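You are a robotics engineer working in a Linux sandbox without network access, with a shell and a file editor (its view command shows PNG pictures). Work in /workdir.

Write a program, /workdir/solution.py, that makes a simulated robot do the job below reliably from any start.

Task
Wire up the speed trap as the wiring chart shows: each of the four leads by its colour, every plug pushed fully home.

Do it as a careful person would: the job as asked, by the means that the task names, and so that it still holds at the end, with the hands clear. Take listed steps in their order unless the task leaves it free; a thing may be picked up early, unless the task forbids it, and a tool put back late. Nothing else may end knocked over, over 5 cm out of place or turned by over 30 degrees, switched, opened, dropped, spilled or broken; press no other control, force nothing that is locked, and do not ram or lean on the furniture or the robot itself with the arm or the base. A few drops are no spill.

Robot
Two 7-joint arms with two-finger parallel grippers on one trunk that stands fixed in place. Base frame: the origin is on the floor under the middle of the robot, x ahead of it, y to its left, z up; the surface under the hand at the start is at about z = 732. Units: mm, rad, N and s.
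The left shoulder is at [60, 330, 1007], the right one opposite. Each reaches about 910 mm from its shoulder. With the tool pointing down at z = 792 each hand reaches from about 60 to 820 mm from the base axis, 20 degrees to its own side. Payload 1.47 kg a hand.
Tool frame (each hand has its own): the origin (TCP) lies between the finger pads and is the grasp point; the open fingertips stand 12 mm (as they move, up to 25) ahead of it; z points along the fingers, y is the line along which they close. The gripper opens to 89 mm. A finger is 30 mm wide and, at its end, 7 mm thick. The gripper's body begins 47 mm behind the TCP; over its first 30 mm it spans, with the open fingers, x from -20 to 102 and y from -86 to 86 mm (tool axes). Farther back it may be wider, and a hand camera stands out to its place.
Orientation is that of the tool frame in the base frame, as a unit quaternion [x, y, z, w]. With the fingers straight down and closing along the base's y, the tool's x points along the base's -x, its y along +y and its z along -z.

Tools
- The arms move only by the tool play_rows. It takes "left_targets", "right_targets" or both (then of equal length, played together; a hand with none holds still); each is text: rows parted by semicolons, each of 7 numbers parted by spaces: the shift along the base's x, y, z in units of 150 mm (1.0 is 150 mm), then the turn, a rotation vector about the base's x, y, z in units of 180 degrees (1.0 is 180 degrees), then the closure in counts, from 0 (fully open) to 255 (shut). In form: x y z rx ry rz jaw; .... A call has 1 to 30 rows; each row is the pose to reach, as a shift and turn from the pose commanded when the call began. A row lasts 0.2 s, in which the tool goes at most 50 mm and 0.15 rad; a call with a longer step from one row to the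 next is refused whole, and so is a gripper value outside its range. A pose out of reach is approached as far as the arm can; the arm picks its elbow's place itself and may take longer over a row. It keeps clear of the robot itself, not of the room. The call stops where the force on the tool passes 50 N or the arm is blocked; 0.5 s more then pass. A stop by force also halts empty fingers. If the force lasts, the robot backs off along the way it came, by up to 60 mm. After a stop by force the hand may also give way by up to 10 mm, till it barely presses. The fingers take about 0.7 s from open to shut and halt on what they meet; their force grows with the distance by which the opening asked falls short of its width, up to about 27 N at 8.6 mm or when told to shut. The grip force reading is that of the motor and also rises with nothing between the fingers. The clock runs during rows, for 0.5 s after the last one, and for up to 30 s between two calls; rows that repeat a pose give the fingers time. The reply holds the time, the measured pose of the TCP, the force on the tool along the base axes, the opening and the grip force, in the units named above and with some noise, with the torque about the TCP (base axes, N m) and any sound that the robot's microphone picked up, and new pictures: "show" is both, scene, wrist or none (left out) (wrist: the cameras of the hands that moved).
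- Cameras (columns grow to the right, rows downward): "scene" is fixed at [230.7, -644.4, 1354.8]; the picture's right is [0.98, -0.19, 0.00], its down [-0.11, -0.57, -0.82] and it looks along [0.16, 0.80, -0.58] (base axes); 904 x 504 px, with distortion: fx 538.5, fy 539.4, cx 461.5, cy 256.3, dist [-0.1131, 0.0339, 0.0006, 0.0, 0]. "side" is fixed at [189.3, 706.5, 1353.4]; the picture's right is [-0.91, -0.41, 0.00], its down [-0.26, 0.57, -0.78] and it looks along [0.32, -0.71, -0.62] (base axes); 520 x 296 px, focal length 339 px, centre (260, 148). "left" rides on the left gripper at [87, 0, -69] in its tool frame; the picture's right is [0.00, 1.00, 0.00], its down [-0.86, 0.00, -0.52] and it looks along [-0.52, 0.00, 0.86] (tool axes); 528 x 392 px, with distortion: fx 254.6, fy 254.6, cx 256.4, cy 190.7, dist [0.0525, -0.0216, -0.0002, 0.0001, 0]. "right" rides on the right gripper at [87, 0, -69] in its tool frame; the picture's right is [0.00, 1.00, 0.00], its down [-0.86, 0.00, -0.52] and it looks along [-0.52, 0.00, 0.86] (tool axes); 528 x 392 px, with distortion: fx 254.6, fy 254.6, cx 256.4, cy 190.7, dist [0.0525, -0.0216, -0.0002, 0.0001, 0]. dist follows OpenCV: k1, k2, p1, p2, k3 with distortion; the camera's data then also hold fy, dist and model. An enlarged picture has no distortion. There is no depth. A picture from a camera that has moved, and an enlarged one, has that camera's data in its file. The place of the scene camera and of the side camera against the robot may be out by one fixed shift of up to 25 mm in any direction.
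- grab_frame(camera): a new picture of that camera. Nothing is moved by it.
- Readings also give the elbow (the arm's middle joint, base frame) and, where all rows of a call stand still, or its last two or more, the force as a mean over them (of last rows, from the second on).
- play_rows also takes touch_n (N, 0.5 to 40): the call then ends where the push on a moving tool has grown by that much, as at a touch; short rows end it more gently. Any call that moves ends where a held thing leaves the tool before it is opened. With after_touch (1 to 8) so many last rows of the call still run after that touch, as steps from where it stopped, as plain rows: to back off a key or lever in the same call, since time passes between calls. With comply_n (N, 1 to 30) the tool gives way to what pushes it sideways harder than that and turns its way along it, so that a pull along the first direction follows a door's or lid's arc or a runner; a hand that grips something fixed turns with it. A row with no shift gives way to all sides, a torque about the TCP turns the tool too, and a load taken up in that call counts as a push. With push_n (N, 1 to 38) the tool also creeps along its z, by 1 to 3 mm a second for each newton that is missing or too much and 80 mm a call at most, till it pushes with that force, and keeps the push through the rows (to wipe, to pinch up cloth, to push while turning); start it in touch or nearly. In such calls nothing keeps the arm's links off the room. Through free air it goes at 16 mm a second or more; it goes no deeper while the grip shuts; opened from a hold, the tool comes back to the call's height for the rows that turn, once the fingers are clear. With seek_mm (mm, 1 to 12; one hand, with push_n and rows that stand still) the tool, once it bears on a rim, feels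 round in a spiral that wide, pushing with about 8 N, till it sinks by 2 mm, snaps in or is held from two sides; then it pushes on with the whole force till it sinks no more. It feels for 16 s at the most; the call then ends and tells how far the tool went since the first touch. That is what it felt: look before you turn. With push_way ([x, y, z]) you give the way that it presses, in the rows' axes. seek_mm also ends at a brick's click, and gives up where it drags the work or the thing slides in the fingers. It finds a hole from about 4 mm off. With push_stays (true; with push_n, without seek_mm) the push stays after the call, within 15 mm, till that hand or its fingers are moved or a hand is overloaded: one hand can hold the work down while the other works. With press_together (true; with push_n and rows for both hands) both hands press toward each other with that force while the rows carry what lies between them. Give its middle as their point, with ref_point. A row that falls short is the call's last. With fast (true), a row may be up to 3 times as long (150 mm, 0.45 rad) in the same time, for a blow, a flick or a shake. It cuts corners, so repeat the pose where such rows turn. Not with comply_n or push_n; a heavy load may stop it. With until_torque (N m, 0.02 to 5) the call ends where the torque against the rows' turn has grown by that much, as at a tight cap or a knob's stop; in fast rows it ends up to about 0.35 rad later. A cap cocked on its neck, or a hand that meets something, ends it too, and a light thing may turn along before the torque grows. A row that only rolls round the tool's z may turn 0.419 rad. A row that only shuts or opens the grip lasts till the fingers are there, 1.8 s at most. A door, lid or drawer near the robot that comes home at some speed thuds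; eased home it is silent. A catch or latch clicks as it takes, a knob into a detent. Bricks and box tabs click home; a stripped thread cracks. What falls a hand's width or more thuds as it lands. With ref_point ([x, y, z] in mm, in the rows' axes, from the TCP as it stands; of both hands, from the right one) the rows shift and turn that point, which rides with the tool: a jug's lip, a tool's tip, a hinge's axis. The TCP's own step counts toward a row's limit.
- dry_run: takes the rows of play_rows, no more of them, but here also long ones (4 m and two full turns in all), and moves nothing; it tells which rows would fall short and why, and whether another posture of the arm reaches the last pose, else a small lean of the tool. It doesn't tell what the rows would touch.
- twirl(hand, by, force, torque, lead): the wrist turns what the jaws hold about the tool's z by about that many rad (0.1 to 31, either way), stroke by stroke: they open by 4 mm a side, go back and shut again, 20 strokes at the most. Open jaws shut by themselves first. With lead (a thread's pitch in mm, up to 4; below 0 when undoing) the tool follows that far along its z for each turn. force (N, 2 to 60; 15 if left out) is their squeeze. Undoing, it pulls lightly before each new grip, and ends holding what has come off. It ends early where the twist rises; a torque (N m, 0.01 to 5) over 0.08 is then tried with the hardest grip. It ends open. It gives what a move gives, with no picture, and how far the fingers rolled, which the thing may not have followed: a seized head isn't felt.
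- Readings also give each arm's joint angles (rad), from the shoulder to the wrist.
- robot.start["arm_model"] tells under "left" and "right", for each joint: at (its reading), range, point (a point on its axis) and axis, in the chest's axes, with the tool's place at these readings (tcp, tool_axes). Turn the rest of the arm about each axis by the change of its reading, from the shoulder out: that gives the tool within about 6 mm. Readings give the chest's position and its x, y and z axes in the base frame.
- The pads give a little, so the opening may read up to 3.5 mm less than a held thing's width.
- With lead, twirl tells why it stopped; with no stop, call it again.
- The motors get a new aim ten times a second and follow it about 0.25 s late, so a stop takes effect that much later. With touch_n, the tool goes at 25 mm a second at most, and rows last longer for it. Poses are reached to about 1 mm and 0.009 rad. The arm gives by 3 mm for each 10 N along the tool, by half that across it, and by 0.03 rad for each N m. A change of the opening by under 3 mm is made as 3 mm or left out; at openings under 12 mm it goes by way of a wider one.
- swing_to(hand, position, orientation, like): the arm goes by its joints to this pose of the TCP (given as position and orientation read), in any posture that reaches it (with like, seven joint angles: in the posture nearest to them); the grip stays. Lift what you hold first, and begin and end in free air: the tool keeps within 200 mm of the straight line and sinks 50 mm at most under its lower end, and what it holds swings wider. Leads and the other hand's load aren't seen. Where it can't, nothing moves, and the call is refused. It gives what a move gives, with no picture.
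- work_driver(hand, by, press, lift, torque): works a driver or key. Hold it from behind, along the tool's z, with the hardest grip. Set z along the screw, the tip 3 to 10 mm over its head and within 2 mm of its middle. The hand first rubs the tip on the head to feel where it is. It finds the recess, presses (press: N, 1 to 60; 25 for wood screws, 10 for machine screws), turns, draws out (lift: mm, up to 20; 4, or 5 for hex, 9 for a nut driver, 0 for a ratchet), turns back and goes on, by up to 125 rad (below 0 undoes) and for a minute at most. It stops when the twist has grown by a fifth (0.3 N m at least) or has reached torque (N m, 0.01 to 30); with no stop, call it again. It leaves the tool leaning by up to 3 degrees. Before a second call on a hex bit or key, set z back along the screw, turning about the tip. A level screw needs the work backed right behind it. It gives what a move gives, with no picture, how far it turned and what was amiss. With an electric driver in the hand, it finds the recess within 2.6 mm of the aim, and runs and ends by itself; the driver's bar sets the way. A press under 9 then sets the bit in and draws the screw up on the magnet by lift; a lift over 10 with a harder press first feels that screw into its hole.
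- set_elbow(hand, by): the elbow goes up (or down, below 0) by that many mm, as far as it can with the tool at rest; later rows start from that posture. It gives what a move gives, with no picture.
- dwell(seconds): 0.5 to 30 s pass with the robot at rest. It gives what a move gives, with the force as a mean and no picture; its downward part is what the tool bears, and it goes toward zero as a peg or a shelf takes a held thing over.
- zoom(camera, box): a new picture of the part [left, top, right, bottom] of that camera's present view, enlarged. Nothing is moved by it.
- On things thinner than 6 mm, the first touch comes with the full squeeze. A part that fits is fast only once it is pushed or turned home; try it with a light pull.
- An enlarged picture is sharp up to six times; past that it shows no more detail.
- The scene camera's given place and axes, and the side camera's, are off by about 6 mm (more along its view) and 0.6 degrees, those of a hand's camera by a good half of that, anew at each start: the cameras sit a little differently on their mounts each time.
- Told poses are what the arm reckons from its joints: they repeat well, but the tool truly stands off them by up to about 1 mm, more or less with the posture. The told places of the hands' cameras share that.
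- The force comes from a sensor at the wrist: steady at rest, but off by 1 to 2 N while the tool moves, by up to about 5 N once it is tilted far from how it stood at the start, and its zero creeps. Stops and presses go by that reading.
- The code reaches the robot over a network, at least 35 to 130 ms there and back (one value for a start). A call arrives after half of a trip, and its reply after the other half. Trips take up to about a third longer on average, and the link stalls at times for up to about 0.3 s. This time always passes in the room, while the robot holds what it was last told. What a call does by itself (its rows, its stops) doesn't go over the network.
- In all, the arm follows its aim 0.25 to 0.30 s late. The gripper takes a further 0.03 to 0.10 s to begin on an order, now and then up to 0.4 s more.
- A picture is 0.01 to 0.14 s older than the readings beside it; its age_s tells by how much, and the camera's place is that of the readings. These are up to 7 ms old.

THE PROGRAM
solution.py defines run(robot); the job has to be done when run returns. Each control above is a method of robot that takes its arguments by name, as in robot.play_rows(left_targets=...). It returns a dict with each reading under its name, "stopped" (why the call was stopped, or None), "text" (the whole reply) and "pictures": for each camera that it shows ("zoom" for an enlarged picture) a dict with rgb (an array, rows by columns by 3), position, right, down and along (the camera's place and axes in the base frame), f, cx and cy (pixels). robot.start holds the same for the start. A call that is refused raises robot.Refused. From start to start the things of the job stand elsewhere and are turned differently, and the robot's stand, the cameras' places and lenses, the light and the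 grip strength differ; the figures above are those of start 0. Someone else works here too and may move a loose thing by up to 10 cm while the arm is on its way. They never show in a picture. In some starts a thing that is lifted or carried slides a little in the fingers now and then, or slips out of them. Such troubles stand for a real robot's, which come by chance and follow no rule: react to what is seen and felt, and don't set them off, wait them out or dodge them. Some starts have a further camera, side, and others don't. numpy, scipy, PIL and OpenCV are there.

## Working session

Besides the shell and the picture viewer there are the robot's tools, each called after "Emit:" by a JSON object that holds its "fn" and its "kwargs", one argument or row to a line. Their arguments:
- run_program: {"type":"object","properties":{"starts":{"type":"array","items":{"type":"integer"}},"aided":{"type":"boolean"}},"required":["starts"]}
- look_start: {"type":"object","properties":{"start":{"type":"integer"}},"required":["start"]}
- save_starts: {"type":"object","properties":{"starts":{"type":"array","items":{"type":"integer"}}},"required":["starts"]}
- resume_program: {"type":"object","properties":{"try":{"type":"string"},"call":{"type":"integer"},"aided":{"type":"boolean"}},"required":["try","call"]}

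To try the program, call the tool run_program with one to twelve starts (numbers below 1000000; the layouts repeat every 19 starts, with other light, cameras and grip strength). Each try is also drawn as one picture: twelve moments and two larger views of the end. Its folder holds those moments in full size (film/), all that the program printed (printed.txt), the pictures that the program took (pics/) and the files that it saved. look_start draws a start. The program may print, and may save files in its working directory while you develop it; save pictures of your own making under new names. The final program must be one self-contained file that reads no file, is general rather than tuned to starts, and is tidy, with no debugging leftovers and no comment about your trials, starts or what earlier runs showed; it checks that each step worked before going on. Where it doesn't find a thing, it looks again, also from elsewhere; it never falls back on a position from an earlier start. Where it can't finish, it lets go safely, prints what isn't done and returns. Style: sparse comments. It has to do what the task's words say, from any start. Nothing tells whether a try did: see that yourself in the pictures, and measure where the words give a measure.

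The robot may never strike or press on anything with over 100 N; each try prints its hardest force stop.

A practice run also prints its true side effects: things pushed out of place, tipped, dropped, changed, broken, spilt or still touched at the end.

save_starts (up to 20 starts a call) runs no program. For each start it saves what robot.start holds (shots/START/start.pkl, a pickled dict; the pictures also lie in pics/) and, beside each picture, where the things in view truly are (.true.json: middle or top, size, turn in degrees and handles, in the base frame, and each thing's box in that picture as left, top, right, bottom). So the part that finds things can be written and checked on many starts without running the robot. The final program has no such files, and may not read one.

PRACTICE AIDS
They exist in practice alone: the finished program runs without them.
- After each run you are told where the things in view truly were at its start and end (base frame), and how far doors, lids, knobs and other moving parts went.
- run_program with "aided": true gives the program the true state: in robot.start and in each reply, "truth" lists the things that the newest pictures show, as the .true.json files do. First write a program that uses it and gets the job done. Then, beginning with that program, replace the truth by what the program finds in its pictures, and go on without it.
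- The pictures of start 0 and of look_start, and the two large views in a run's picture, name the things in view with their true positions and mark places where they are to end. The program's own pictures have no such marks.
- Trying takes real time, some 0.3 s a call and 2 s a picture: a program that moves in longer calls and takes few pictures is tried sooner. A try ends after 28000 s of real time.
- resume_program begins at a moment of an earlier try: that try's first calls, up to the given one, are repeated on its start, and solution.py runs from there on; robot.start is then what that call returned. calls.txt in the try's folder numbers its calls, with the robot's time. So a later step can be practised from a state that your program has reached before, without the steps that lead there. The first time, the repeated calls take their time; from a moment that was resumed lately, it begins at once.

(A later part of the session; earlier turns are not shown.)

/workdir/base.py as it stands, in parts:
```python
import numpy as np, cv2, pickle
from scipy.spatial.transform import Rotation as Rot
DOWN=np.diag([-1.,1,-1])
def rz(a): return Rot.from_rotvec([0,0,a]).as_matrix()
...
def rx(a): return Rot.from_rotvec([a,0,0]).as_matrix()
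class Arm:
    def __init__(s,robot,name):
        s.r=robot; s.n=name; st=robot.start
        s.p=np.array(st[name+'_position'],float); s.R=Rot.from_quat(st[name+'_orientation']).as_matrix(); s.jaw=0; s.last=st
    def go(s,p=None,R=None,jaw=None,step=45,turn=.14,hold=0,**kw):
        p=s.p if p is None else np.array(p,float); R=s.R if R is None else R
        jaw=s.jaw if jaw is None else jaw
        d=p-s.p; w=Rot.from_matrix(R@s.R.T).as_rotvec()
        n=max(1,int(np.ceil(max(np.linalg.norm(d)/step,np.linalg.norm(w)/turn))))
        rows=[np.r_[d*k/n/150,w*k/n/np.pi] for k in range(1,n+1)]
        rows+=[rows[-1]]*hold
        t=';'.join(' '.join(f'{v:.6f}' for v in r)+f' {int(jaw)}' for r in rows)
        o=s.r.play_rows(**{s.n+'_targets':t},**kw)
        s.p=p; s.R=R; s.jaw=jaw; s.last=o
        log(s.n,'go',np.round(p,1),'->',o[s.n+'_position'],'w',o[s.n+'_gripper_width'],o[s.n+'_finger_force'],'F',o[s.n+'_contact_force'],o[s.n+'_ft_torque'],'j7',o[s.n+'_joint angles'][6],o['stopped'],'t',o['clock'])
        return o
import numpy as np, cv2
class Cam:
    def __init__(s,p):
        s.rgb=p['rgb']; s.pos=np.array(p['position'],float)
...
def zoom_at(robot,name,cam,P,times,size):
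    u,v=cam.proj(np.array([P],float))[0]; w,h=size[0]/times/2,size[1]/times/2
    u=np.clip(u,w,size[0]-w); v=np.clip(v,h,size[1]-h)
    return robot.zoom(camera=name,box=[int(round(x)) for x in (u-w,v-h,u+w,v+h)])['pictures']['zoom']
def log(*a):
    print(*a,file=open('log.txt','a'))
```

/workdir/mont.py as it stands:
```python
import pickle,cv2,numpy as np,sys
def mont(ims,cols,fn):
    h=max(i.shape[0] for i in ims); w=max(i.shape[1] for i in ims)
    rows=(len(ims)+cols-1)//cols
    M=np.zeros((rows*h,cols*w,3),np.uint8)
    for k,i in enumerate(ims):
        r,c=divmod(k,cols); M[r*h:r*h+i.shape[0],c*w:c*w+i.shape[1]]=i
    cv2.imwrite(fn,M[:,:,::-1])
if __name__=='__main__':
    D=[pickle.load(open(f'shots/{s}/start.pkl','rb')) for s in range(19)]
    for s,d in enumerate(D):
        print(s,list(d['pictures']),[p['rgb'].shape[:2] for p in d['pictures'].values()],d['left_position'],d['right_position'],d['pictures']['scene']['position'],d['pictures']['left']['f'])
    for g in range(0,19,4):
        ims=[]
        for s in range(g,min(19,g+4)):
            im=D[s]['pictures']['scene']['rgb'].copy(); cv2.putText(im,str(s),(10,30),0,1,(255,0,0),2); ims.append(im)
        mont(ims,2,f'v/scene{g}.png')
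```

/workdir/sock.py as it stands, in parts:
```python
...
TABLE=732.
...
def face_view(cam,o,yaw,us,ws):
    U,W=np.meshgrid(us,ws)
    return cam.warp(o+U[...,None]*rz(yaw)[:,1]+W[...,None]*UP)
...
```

```bash
cd /workdir; grep -v -e '^right_' -e '^chest' -e elbow -e 'joint angles' runs/005_start0/log.txt | cut -c1-220 | head -70; python3 - <<'E'
import pickle
from mont import mont
S=pickle.load(open('runs/005_start0/S.pkl','rb'))
mont([S[c+k]['rgb'] for c in ('black','yellow') for k in '013'],3,'v/a.png')
E
```

```text
right go [ 330. -400. 1000.] -> [330.1, -400.1, 1000.5] w 88.8 0.1 F [0.2, -0.4, -0.3] [0.05, 0.04, 0.0] j7 -2.889 None t 3.0
left go [270. 100. 765.] -> [269.9, 100.0, 765.0] w 12.0 0.1 F [0.0, 0.1, 0.0] [-0.01, -0.01, 0.01] j7 -2.166 None t 6.0
left go [270. 100. 752.] -> [270.2, 99.8, 757.1] w 12.0 0.1 F [0.0, 0.0, 1.3] [0.01, -0.03, 0.0] j7 -2.257 stopped in row 6 (left hand): the force on the tool changed by as much as was asked; the commanded pose now lies 
clock: 7.8
left_position: [270.2, 99.8, 757.1]
left_orientation: [-0.001, 1.0, 0.0, 0.0]
left_contact_force: [0.0, 0.0, 1.3]
left_ft_torque: [0.01, -0.03, 0.0]
left_gripper_width: 12.0
left_finger_force: 0.1
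left joints allow a turn about the tool's z of: [1.571, -5.236]
stopped in row 6 (left hand): the force on the tool changed by as much as was asked; the commanded pose now lies on the row's line, as far along as the tool got
left go [270. 100. 800.] -> [269.9, 99.5, 799.7] w 20.7 0.0 F [-0.3, -0.6, 0.2] [0.07, -0.03, 0.0] j7 -2.016 None t 8.7
left go [270. 100. 765.] -> [270.2, 100.1, 765.4] w 20.7 0.1 F [-0.2, 0.1, 0.4] [-0.02, -0.02, 0.01] j7 -2.169 None t 9.6
left go [270. 100. 752.] -> [270.3, 100.2, 757.2] w 20.7 0.0 F [0.2, 0.0, 0.4] [0.03, 0.0, 0.01] j7 -2.258 stopped in row 6 (left hand): the force on the tool changed by as much as was asked; the commanded pose now lies 
left go [300. 100. 900.] -> [299.0, 100.2, 899.7] w 20.7 0.0 F [-0.1, 0.3, -0.3] [-0.02, 0.01, 0.01] j7 -2.012 None t 12.9
black [(array([434., 255., 738.]), np.float64(1.4288992721907328)), (array([393., -54., 738.]), np.float64(-1.7063240407803972))] [{'name': 'black plug', 'centre': [434.0, 255.0, 738.0], 'size': [12.0, 12.0, 48.0], 'yaw'
left go [433.  248.1 828.5] -> [432.3, 247.5, 828.7] w 26.1 0.0 F [0.0, -0.1, 0.0] [0.02, 0.0, 0.02] j7 -1.377 None t 16.2
left go [433.  248.1 758.5] -> [431.8, 246.5, 779.4] w 26.1 0.0 F [-4.6, -0.1, 0.6] [-0.06, -0.21, -0.09] j7 -1.74 stopped in row 3 (left hand): the force on the tool passed its limit at 50 N (the readings are from after
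left go [433.  248.1 758.5] -> [431.7, 246.5, 779.5] w 0.0 21.7 F [-6.6, -1.0, 1.7] [-0.02, -0.37, -0.13] j7 -1.737 None t 18.5
left go [433.  248.1 798.5] -> [434.3, 247.4, 820.2] w 0.0 22.0 F [0.0, 0.2, 0.1] [-0.03, 0.01, 0.01] j7 -1.433 None t 19.4
left go [409.  282.3 808. ] -> [409.9, 281.5, 829.5] w 0.0 22.3 F [0.2, -0.2, -0.1] [0.03, 0.04, 0.0] j7 -2.555 None t 22.2
left go [434.  282.3 788. ] -> [434.7, 280.9, 809.7] w 0.0 21.4 F [0.0, 0.1, 0.2] [-0.02, 0.0, 0.0] j7 -2.642 None t 23.4
black [(array([434., 255., 738.]), np.float64(1.4288992721907328)), (array([393., -54., 738.]), np.float64(-1.7063240407803972))] [{'name': 'black plug', 'centre': [434.0, 255.0, 738.0], 'size': [12.0, 12.0, 48.0], 'yaw'
left go [452.  282.3 788. ] -> [452.7, 281.4, 809.9] w 0.0 21.4 F [-0.1, 0.0, -0.2] [0.0, -0.01, 0.0] j7 -2.639 None t 26.0
clock: 26.0
left_position: [452.7, 281.4, 809.9]
left_orientation: [0.0, 1.0, 0.003, -0.001]
left_contact_force: [-0.1, 0.0, -0.2]
left_ft_torque: [0.0, -0.01, 0.0]
left_gripper_width: 0.0
left_finger_force: 21.4
left joints allow a turn about the tool's z of: [0.698, -5.934]
stops so far: 1, the hardest at 50 N
left go [452.7 281.4 809.9] -> [454.7, 279.7, 807.7] w 0.0 21.7 F [-9.9, -1.7, 3.8] [0.02, -0.03, 0.01] j7 -2.609 None t 43.3
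clock: 43.3
left_position: [454.7, 279.7, 807.7]
left_orientation: [0.003, 1.0, 0.002, -0.002]
left_contact_force: [-9.9, -1.7, 3.8]
left_mean force: [-8.21, 0.13, 1.35]
left_ft_torque: [0.02, -0.03, 0.01]
left_gripper_width: 0.0
left_finger_force: 21.7
left joints allow a turn about the tool's z of: [0.698, -5.934]
the left tool went since the first touch: [0.0, -1.7, -1.1]
stops so far: 1, the hardest at 50 N
black [(array([434., 255., 738.]), np.float64(1.4288992721907328)), (array([393., -54., 738.]), np.float64(-1.7063240407803972))] [{'name': 'black plug', 'centre': [434.0, 255.0, 738.0], 'size': [12.0, 12.0, 48.0], 'yaw'
left go [454.7 279.7 807.7] -> [454.6, 279.6, 807.8] w 20.7 0.0 F [-0.8, -0.7, 0.3] [0.0, -0.01, 0.0] j7 -2.609 None t 45.9
left go [454.7 279.7 887.7] -> [457.7, 281.8, 888.4] w 20.7 0.0 F [-0.4, 0.1, -0.3] [-0.01, -0.05, 0.01] j7 -2.644 None t 46.9
black [(array([434., 255., 738.]), np.float64(1.4288992721907328)), (array([393., -54., 738.]), np.float64(-1.7063240407803972))] [{'name': 'black plug', 'centre': [434.0, 255.0, 738.0], 'size': [12.0, 12.0, 48.0], 'yaw'
left go [354.7 279.7 967.7] -> [357.7, 281.9, 967.8] w 20.7 0.0 F [-0.5, 0.2, 0.2] [-0.04, -0.07, 0.0] j7 -2.468 None t 48.2
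yellow [(array([222., 282., 738.]), np.float64(1.5707963267948966)), (array([ 231., -174.,  738.]), np.float64(-1.5291537476963082))] [{'name': 'yellow plug', 'centre': [222.0, 282.0, 738.0], 'size': [12.0, 12.0, 52.0], 
left go [222.  273.  828.5] -> [224.4, 274.2, 829.0] w 26.1 0.1 F [-0.4, 0.1, 0.0] [-0.02, -0.06, 0.01] j7 -0.756 None t 51.3
left go [222.  273.  758.5] -> [225.4, 274.3, 767.4] w 26.1 0.0 F [-0.4, 0.4, 0.3] [-0.04, -0.05, 0.02] j7 -0.475 None t 52.4
left go [222.  273.  758.5] -> [225.2, 274.6, 768.4] w 0.0 20.9 F [-0.4, 0.1, 3.2] [0.05, -0.02, 0.01] j7 -0.464 None t 53.5
left go [222.  273.  798.5] -> [224.9, 274.0, 808.3] w 0.0 21.7 F [0.1, -0.5, 0.3] [0.06, 0.0, 0.0] j7 -0.435 stopped in row 1 (left hand): the held thing left the tool; the commanded pose is now the measured one t 54.3
left go [405.  123.2 808. ] -> [408.5, 124.5, 817.7] w 0.0 22.1 F [0.3, 0.0, 0.3] [0.01, 0.03, 0.0] j7 -1.696 None t 57.4
left go [430.  123.2 788. ] -> [432.8, 124.4, 797.5] w 0.0 22.0 F [-0.3, 0.1, 0.0] [-0.01, -0.06, 0.0] j7 -1.74 None t 58.6
yellow [(array([223., 282., 738.]), np.float64(1.5707963267948966)), (array([ 231., -174.,  738.]), np.float64(-1.5291537476963082))] [{'name': 'yellow plug', 'centre': [223.0, 282.0, 738.0], 'size': [12.0, 12.0, 52.0], 
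left go [452.  123.2 788. ] -> [454.0, 124.0, 797.9] w 0.0 21.9 F [-0.9, 0.1, -0.1] [-0.02, -0.07, 0.01] j7 -1.78 stopped in row 11 (left hand): the force on the tool changed by as much as was asked; the commanded pose n
clock: 62.0
left_position: [454.0, 124.0, 797.9]
left_orientation: [0.001, 1.0, 0.001, 0.001]
left_contact_force: [-0.9, 0.1, -0.1]
left_ft_torque: [-0.02, -0.07, 0.01]
left_gripper_width: 0.0
left_finger_force: 21.9
left joints allow a turn about the tool's z of: [1.222, -4.887]
stops so far: 1, the hardest at 50 N
stopped in row 11 (left hand): the force on the tool changed by as much as was asked; the commanded pose now lies on the row's line, as far along as the tool got
```

View /workdir/v/a.png

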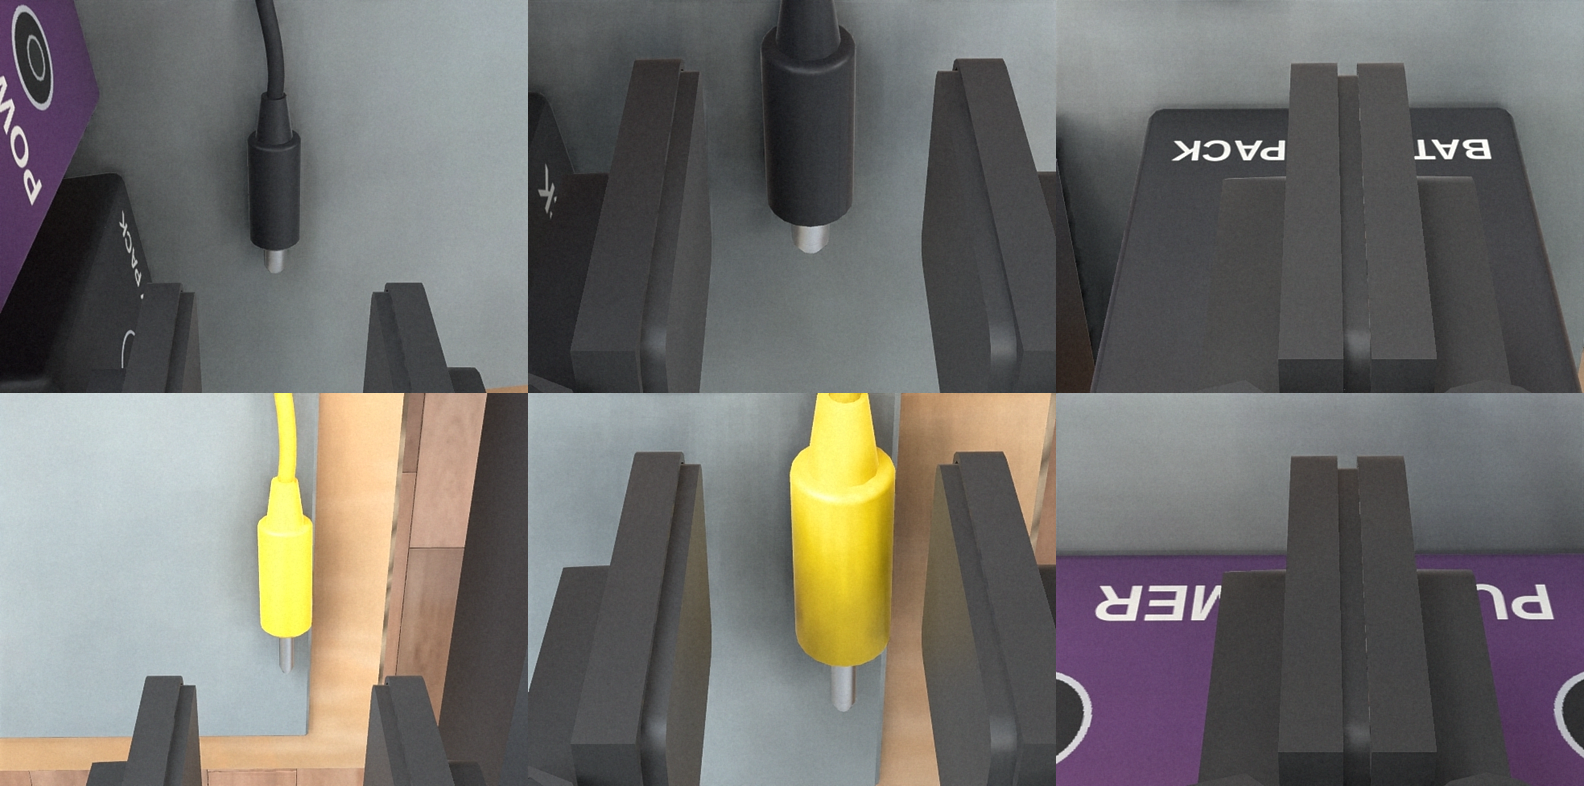

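```bash
cd /workdir; cat > t2.py <<'E'
exec(open('base.py').read()); exec(open('sock.py').read())
from mont import mont
def grid(im,us,ws,step=20):
    im=im.copy()
    for j,u in enumerate(us):
        if abs(u/step-round(u/step))<1e-6: im[:,j]=(im[:,j]*.6+np.array([0,100,0])); cv2.putText(im,str(int(u)),(j+1,10),0,.33,(255,255,0),1)
    for i,w in enumerate(ws):
        if abs(w/step-round(w/step))<1e-6: im[i]=(im[i]*.6+np.array([0,100,0])); cv2.putText(im,str(int(w)),(0,i),0,.35,(255,255,0),1)
    return im
o,S=pickle.load(open(f'runs/004_start0/S.pkl','rb'))
ims=[]
us=np.arange(220,-380,-.5); ws=np.arange(130,-10,-.5)
for k in (9,14,15,5):
    h,r,g=S[k]; cam=Cam(g['pictures'][h])
    ims.append(grid(face_view(cam,np.array([470,122,732.]),0,us,ws),us,ws))
mont(ims,1,'v/a.png')
G=pickle.load(open('runs/003_start3/S.pkl','rb'))
ims=[]
us=np.arange(-110,120,.5); ws=np.arange(200,-40,-.5)
for k,yaw in (('g1',np.pi/2+.3),('g2',np.pi/2+.3),('g3',np.pi/2+.4)):
    ims.append(grid(face_view(Cam(G[k]),np.array([400,100,880.]),yaw,us,ws),us,ws))
mont(ims,3,'v/b.png')
E
python3 t2.py
```

```text
(no output)
```

View /workdir/v/a.png

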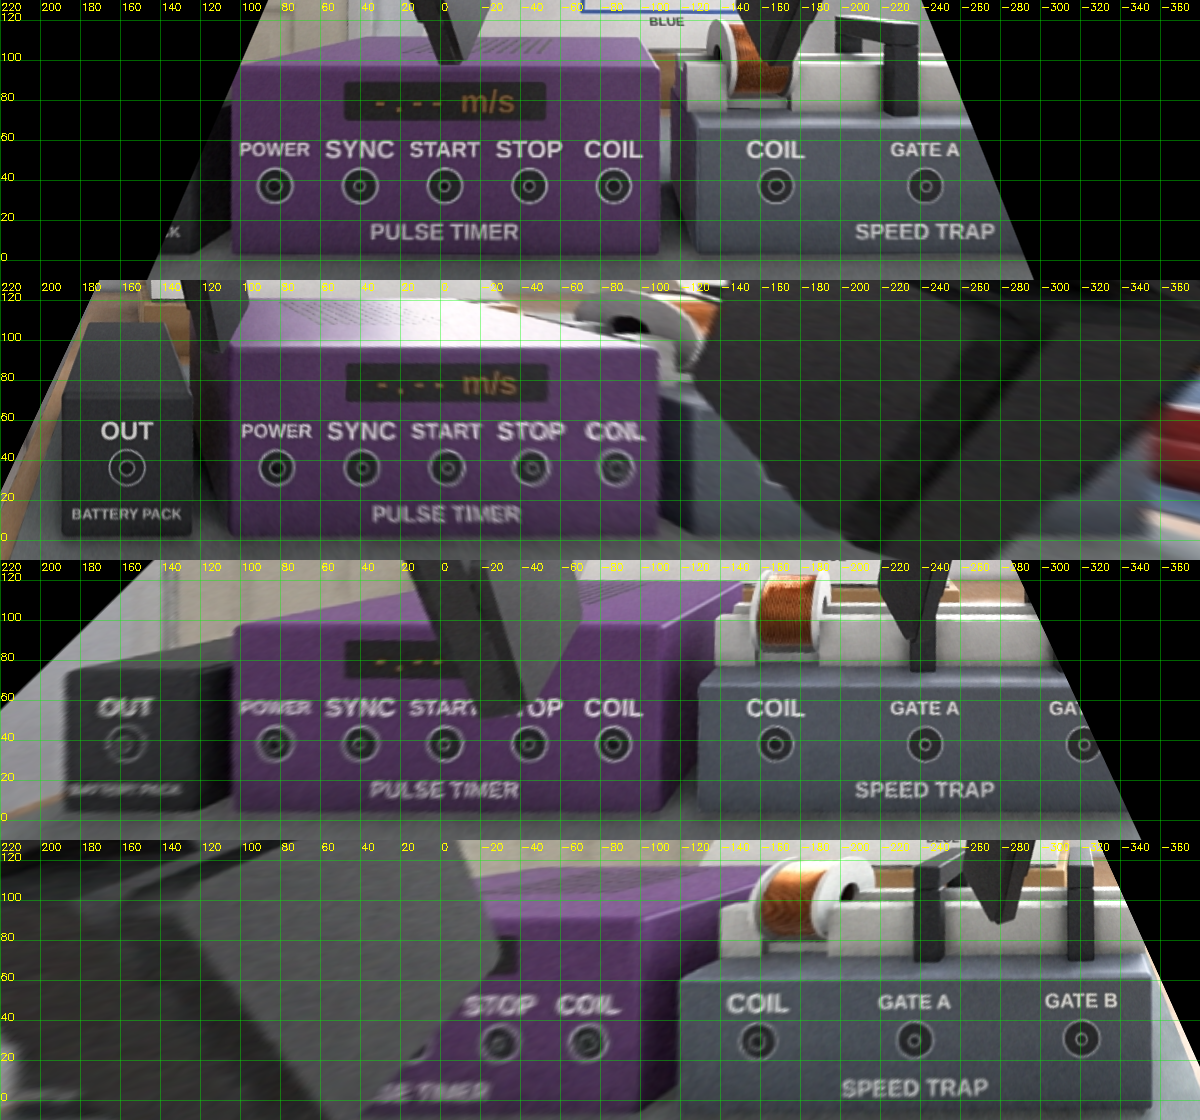

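View /workdir/v/b.png

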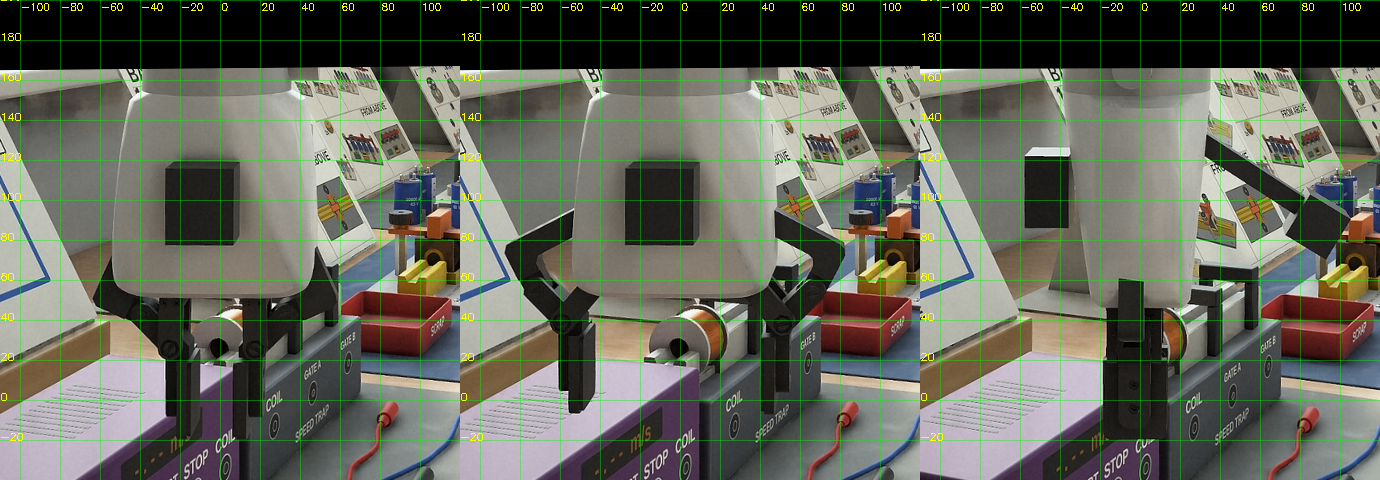

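```bash
cd /workdir; python3 - <<'E'
s=open('base.py').read()
a=s.index('class Arm:'); b=s.index('import numpy as np, cv2\nclass Cam')
s=s[:a]+'''class Arm:
    def __init__(s,robot,name):
        s.r=robot; s.n=name; s.jaw=0; s.read(robot.start)
    def read(s,o):
        s.last=o; s.p=np.array(o[s.n+'_position'],float); s.R=Rot.from_quat(o[s.n+'_orientation']).as_matrix()
    def go(s,p=None,R=None,jaw=None,step=45,turn=.14,hold=0,**kw):
        p=s.p if p is None else np.array(p,float); R=s.R if R is None else R
        jaw=s.jaw if jaw is None else jaw
        d=p-s.p; w=Rot.from_matrix(R@s.R.T).as_rotvec()
        n=max(1,int(np.ceil(max(np.linalg.norm(d)/step,np.linalg.norm(w)/turn))))
        rows=[np.r_[d*k/n/150,w*k/n/np.pi] for k in range(1,n+1)]
        rows+=[rows[-1]]*hold
        t=';'.join(' '.join(f'{v:.6f}' for v in r)+f' {int(jaw)}' for r in rows)
        o=s.r.play_rows(**{s.n+'_targets':t},**kw)
        s.jaw=jaw; s.read(o)
        log(s.n,np.round(p,1),'->',o[s.n+'_position'],'w',o[s.n+'_gripper_width'],o[s.n+'_finger_force'],'F',o.get(s.n+'_mean force',o[s.n+'_contact_force']),'j7',o[s.n+'_joint angles'][6],(o['stopped'] or '')[:90],'t',o['clock'],[l for l in o['text'].split('\\n') if not l.startswith(('left','right','chest','clock','stop'))])
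        return o
'''+s[b:]
open('base.py','w').write(s)
E
cat > e4.py <<'E'
def plugs(robot,col):
    T=robot.grab_frame(camera='side')['truth']+robot.grab_frame(camera='scene')['truth']
    T=list({(t['name'],tuple(t['centre'])):t for t in T}.values())
    P=[np.array(t['centre']) for t in T if t['name']==col+' plug']
    C=[np.array(c) for t in T if t['name']==col+' lead' for c in t['corners']]
    out=[]
    for p in P:
        c=min(C,key=lambda c:np.linalg.norm(c-p)); d=p-c
        out.append((p,np.arctan2(d[1],d[0])))
    log(col,[(list(map(int,p)),round(np.degrees(y))) for p,y in out],[t['tilt'] for t in T if t['name']==col+' plug'])
    return sorted(out,key=lambda q:-q[0][1])
def run(robot):
    L=Arm(robot,'left'); R=Arm(robot,'right')
    S={}
    sc=Cam(robot.start['pictures']['scene'])
    for n,(a,col,k,sock,pin) in enumerate(((L,'red',0,[470,39.4,767.5],10),(R,'red',1,[470,-43.5,768.6],10),(L,'yellow',0,[470,123.2,767.5],14),(R,'yellow',1,[470,-118.4,768.6],14))):
        b=R if a is L else L
        b.go([350,380 if b is L else -380,980],DOWN)
        p,yaw=plugs(robot,col)[k]
        d=np.array([np.cos(yaw),np.sin(yaw),0]); sh=19+pin/2-pin
        g=p+d*(sh-21); g[2]=TABLE+26
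        a.go(g+[0,0,70],rz(yaw)@DOWN,jaw=190,hold=1)
        a.go(g,rz(yaw)@DOWN,hold=1,step=25)
        a.go(jaw=255)
        S[n,2]=robot.zoom(camera=a.n,box=[190,200,322,298])['pictures']['zoom']
        a.go(g+[0,0,50])
        s=np.array(sock)+[-21,0,20]
        a.go(s+[-pin-30,0,20],DOWN,step=25,turn=.1)
        a.go(s+[-pin-5,0,0],DOWN,hold=2)
        a.go(s+[-pin-5,0,0],DOWN,hold=1)
        S[n,3]=robot.zoom(camera=a.n,box=[190,200,322,298])['pictures']['zoom']
        plugs(robot,col)
        a.go(s+[3,0,0],touch_n=3,step=1.5)
        S[n,4]=robot.zoom(camera=a.n,box=[190,200,322,298])['pictures']['zoom']
        a.go(hold=9,push_n=25,push_way=[1,0,0],seek_mm=4)
        S[n,5]=robot.zoom(camera=a.n,box=[190,200,322,298])['pictures']['zoom']
        plugs(robot,col)
        a.go(jaw=195,hold=3)
        a.go(a.p+[0,0,80])
        a.go(a.p+[-100,0,80])
        S[n,6]=zoom_at(robot,'scene',sc,[400,0,740],2.2,(904,504))
        plugs(robot,col)
    pickle.dump(S,open('S.pkl','wb'))
E
cat base.py sock.py e4.py > solution.py
```

```text
(no output)
```

Emit:
{"fn": "run_program", "kwargs": {
  "starts": [0],
  "aided": true
}}

```text
start 0: the program crashed; ended at 94 s after 81 calls; force stops 1, the hardest at 50 N; side effects: none; picture: runs/006_start0/film.png
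truly, at the start (base frame, mm): yellow lead middle [226.0, 54.0, 735.0]; yellow plug middle [222.0, 282.0, 738.0], turned 8.0 degrees; yellow plug middle [231.0, -174.0, 738.0], turned 20.0 degrees; blue lead middle [354.0, 22.0, 735.0]; blue plug middle [330.0, 257.0, 738.0], turned 11.0 degrees; blue plug middle [378.0, -213.0, 738.0], turned 12.0 degrees; red lead middle [324.0, 23.0, 735.0]; red plug middle [318.0, 178.0, 738.0], turned 177.0 degrees; red plug middle [331.0, -133.0, 738.0], turned 107.0 degrees; black lead middle [414.0, 101.0, 735.0]; black plug middle [434.0, 255.0, 738.0], turned 145.0 degrees; black plug middle [393.0, -54.0, 738.0], turned 19.0 degrees
truly, at the end (base frame, mm): yellow lead middle [226.0, 54.0, 735.0]; yellow plug middle [231.0, -174.0, 738.0], turned 20.0 degrees; blue lead middle [354.0, 22.0, 735.0]; blue plug middle [330.0, 257.0, 738.0], turned 11.0 degrees; blue plug middle [378.0, -213.0, 738.0], turned 12.0 degrees; red lead middle [371.0, 1.0, 758.0]; red plug middle [456.0, 38.0, 769.0], turned 130.0 degrees; red plug middle [456.0, -43.0, 769.0], turned -78.0 degrees; black lead middle [414.0, 101.0, 735.0]; black plug middle [434.0, 255.0, 738.0], turned 145.0 degrees; black plug middle [393.0, -54.0, 738.0], turned 19.0 degrees; new coil middle [360.0, -400.0, 755.0], turned -82.0 degrees; scrap tray middle [500.0, -400.0, 746.0], turned -90.0 degrees; clamp nut middle [464.0, -620.0, 804.0], turned -90.0 degrees; clamp bridge middle [510.0, -620.0, 802.0], turned -90.0 degrees; burnt coil middle [510.0, -620.0, 765.0], turned -90.0 degrees
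Traceback (most recent call last):
  File "solution.py", line 140, in run
    p,yaw=plugs(robot,col)[k]
          ~~~~~~~~~~~~~~~~^^^
IndexError: list index out of range
```

```bash
cd /workdir; cut -c1-260 runs/006_start0/log.txt | head -48
```

```text
right [ 350. -380.  980.] -> [349.7, -379.7, 980.2] w 88.8 0.1 F [0.2, -0.3, -0.2] j7 -2.934  t 2.4 []
red [([318, 178, 738], 93), ([331, -133, 738], -87)] [90, 90]
left [318.3 171.  828. ] -> [318.5, 171.2, 828.0] w 22.8 0.1 F [0.1, -0.1, -0.2] j7 -0.773  t 5.7 []
left [318.3 171.  758. ] -> [318.3, 170.8, 757.4] w 22.8 0.1 F [-0.4, 0.2, 0.1] j7 -0.892  t 7.1 []
left [318.3 170.8 757.4] -> [318.4, 170.7, 757.4] w 12.3 26.9 F [-0.24, -0.07, 0.1] j7 -0.892  t 8.1 []
left [318.3 171.  808. ] -> [317.9, 171.3, 808.9] w 12.3 26.8 F [0.1, -0.2, -0.1] j7 -0.764  t 9.1 []
left [409.   39.4 807.5] -> [409.5, 39.2, 807.1] w 12.3 27.0 F [0.2, 0.4, -0.4] j7 -2.595  t 13.1 []
left [434.   39.4 787.5] -> [433.9, 39.6, 787.3] w 12.3 26.9 F [0.09, -0.09, -0.41] j7 -2.679  t 14.3 []
left [434.   39.4 787.5] -> [433.7, 39.5, 787.4] w 12.3 26.3 F [-0.3, -0.1, -0.2] j7 -2.683  t 15.3 []
red [([442, 39, 768], -3), ([333, -155, 738], -65), ([442, 40, 768], 0)] [90, 90, 90]
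left [452.   39.4 787.5] -> [439.6, 38.5, 787.6] w 12.3 27.5 F [-1.0, -0.2, 0.0] j7 -2.691 stopped in row 7 (left hand): the force on the tool changed by as much as was asked; the c t 17.6 []
left [439.6  38.5 787.6] -> [449.0, 38.0, 788.4] w 12.3 26.6 F [-10.01, 0.19, 2.52] j7 -2.712 stopped in row 10 (left hand): it sank and bears again, or is held from two sides; the com t 21.9 ['the left tool went since the first touch: [8.2, -0.6, 0.9]', 'hear
red [([456, 38, 769], 0), ([333, -156, 738], -66)] [88, 90]
left [449.   38.  788.4] -> [450.2, 37.9, 788.4] w 20.7 0.1 F [-0.33, 0.14, 0.02] j7 -2.714  t 23.7 []
left [450.2  37.9 868.4] -> [449.5, 38.1, 867.9] w 20.7 0.1 F [-0.2, 0.1, 0.2] j7 -2.625  t 24.8 []
left [349.5  38.1 947.9] -> [349.4, 37.7, 949.0] w 20.7 0.0 F [-0.2, -0.2, 0.3] j7 -2.328  t 26.1 []
red [([456, 38, 769], 0), ([333, -156, 738], -66)] [88, 90]
left [350. 380. 980.] -> [349.4, 380.0, 979.0] w 20.7 0.0 F [-0.3, -0.1, 0.1] j7 -2.777  t 28.6 []
red [([456, 38, 769], 0), ([333, -156, 738], -66)] [88, 90]
right [ 330.1 -149.6  828. ] -> [329.9, -149.8, 827.6] w 22.8 0.1 F [0.3, -0.1, 0.1] j7 -1.395  t 31.3 []
right [ 330.1 -149.6  758. ] -> [330.6, -150.0, 758.3] w 22.8 0.1 F [0.4, -0.3, -0.2] j7 -1.419  t 32.7 []
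right [ 330.6 -150.   758.3] -> [330.6, -150.0, 758.2] w 12.3 27.1 F [0.36, -0.38, -0.14] j7 -1.419  t 33.7 []
right [ 330.1 -149.6  808. ] -> [329.7, -149.9, 808.1] w 12.3 26.6 F [-0.1, 0.0, -0.5] j7 -1.408  t 34.8 []
right [409.  -43.5 808.6] -> [409.6, -42.3, 808.3] w 12.3 26.5 F [0.3, -0.2, 0.0] j7 -2.438  t 37.7 []
right [434.  -43.5 788.6] -> [434.2, -44.2, 788.6] w 12.3 26.6 F [0.84, -0.22, -0.39] j7 -2.471  t 38.9 []
right [434.  -43.5 788.6] -> [433.3, -42.9, 788.4] w 12.3 27.3 F [0.6, -0.2, -0.3] j7 -2.468  t 39.9 []
red [([456, 38, 769], 0), ([439, -43, 768], 0)] [88, 91]
right [452.  -43.5 788.6] -> [440.5, -42.8, 788.1] w 12.0 26.5 F [-0.1, 0.1, -1.0] j7 -2.478 stopped in row 7 (right hand): the force on the tool changed by as much as was asked; the  t 42.1 []
right [440.5 -42.8 788.1] -> [451.0, -42.6, 789.1] w 12.0 26.9 F [-9.88, -0.66, 1.16] j7 -2.513 stopped in row 10 (right hand): it sank and bears again, or is held from two sides; the co t 45.8 ['the right tool went since the first touch: [8.0, 0.4, 0.9]', 'he
red [([456, 38, 769], 0), ([456, -43, 769], 0)] [88, 88]
right [451.  -42.6 789.1] -> [451.0, -42.6, 789.1] w 20.7 0.1 F [-0.16, -0.13, -0.2] j7 -2.513  t 47.6 []
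right [451.  -42.6 869.1] -> [450.5, -43.2, 868.2] w 20.7 0.1 F [-0.1, -0.4, -0.6] j7 -2.517  t 48.6 []
right [350.5 -43.2 948.2] -> [350.8, -42.4, 948.6] w 20.7 0.1 F [-0.1, -0.5, -0.5] j7 -2.407  t 49.8 []
red [([456, 38, 769], 0), ([456, -43, 769], 0)] [88, 88]
right [ 350. -380.  980.] -> [351.4, -379.5, 980.7] w 20.7 0.0 F [0.2, -0.6, 0.0] j7 -2.974  t 53.0 []
yellow [([222, 282, 738], 90), ([231, -174, 738], -88)] [90, 90]
left [222. 273. 828.] -> [223.1, 273.1, 827.9] w 24.0 0.0 F [0.0, 0.0, -0.1] j7 -0.695  t 56.6 []
left [222. 273. 758.] -> [223.9, 272.0, 769.5] w 24.0 0.0 F [-0.3, -0.1, 0.0] j7 -0.449  t 57.8 []
left [223.9 272.  769.5] -> [223.9, 272.2, 769.5] w 0.0 22.0 F [-0.21, -0.03, 0.03] j7 -0.447  t 59.0 []
left [222. 273. 808.] -> [221.6, 272.6, 809.2] w 0.0 22.3 F [0.0, 0.1, 0.0] j7 -0.407  t 59.9 []
left [405.  123.2 807.5] -> [404.9, 123.6, 806.4] w 0.0 22.4 F [0.0, -0.2, 0.2] j7 -1.693  t 63.6 []
left [430.  123.2 787.5] -> [430.6, 124.1, 788.1] w 0.0 22.0 F [0.38, -0.16, -0.29] j7 -1.731  t 64.8 []
left [430.  123.2 787.5] -> [429.7, 122.0, 787.1] w 0.0 22.2 F [0.1, 0.0, 0.0] j7 -1.728  t 65.8 []
yellow [([231, -174, 738], -88)] [90]
left [452.  123.2 787.5] -> [451.4, 124.0, 787.2] w 0.0 21.9 F [0.0, 0.2, -0.2] j7 -1.772  t 69.7 []
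left [451.4 124.  787.2] -> [453.8, 126.8, 782.9] w 0.0 22.1 F [-7.91, -0.31, 0.2] j7 -1.794  t 87.0 ['the left tool went since the first touch: [-0.1, 3.2, -4.4]']
yellow [([231, -174, 738], -88)] [90]
left [453.8 126.8 782.9] -> [453.8, 126.9, 782.8] w 20.7 0.1 F [-0.49, -0.36, -0.11] j7 -1.794  t 89.3 []
```

View /workdir/runs/006_start0/film.png

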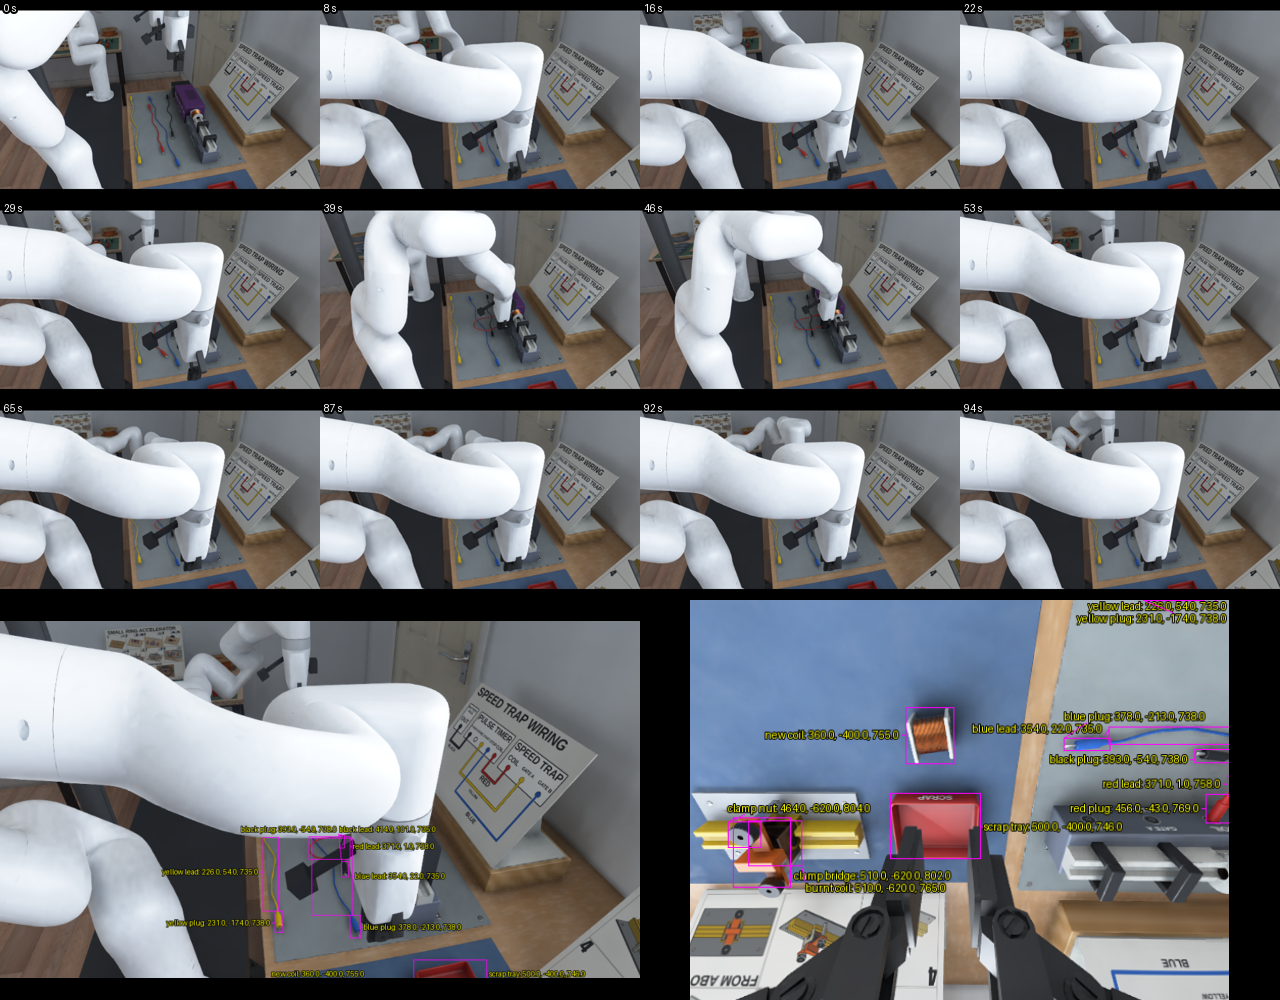

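```bash
cd /workdir; grep -o "'hear.*" runs/006_start0/log.txt; ls runs/006_start0/pics | grep zoom.png | tr '\n' ' '; cat runs/006_start0/calls.txt | cut -c1-100 | sed -n 14,20p; python3 - <<'E'
import cv2,glob
from mont import mont
f=sorted(glob.glob('runs/006_start0/pics/*zoom.png'))
I=[cv2.imread(x)[:,:,::-1] for x in f]
mont([I[k] for k in (0,1,2,3,6,8)],3,'v/a.png')
mont([I[4],I[9]],2,'v/b.png')
E
```

```text
'heard: snap']
'heard: snap']
008_zoom.png 014_zoom.png 018_zoom.png 021_zoom.png 027_zoom.png 036_zoom.png 043_zoom.png 047_zoom.png 050_zoom.png 056_zoom.png 066_zoom.png 072_zoom.png 076_zoom.png 079_zoom.png 085_zoom.png 14 15.5 s grab_frame
15 17.6 s play_rows
16 17.6 s zoom
17 21.9 s play_rows
18 21.9 s zoom
19 22.0 s grab_frame
20 22.1 s grab_frame
```

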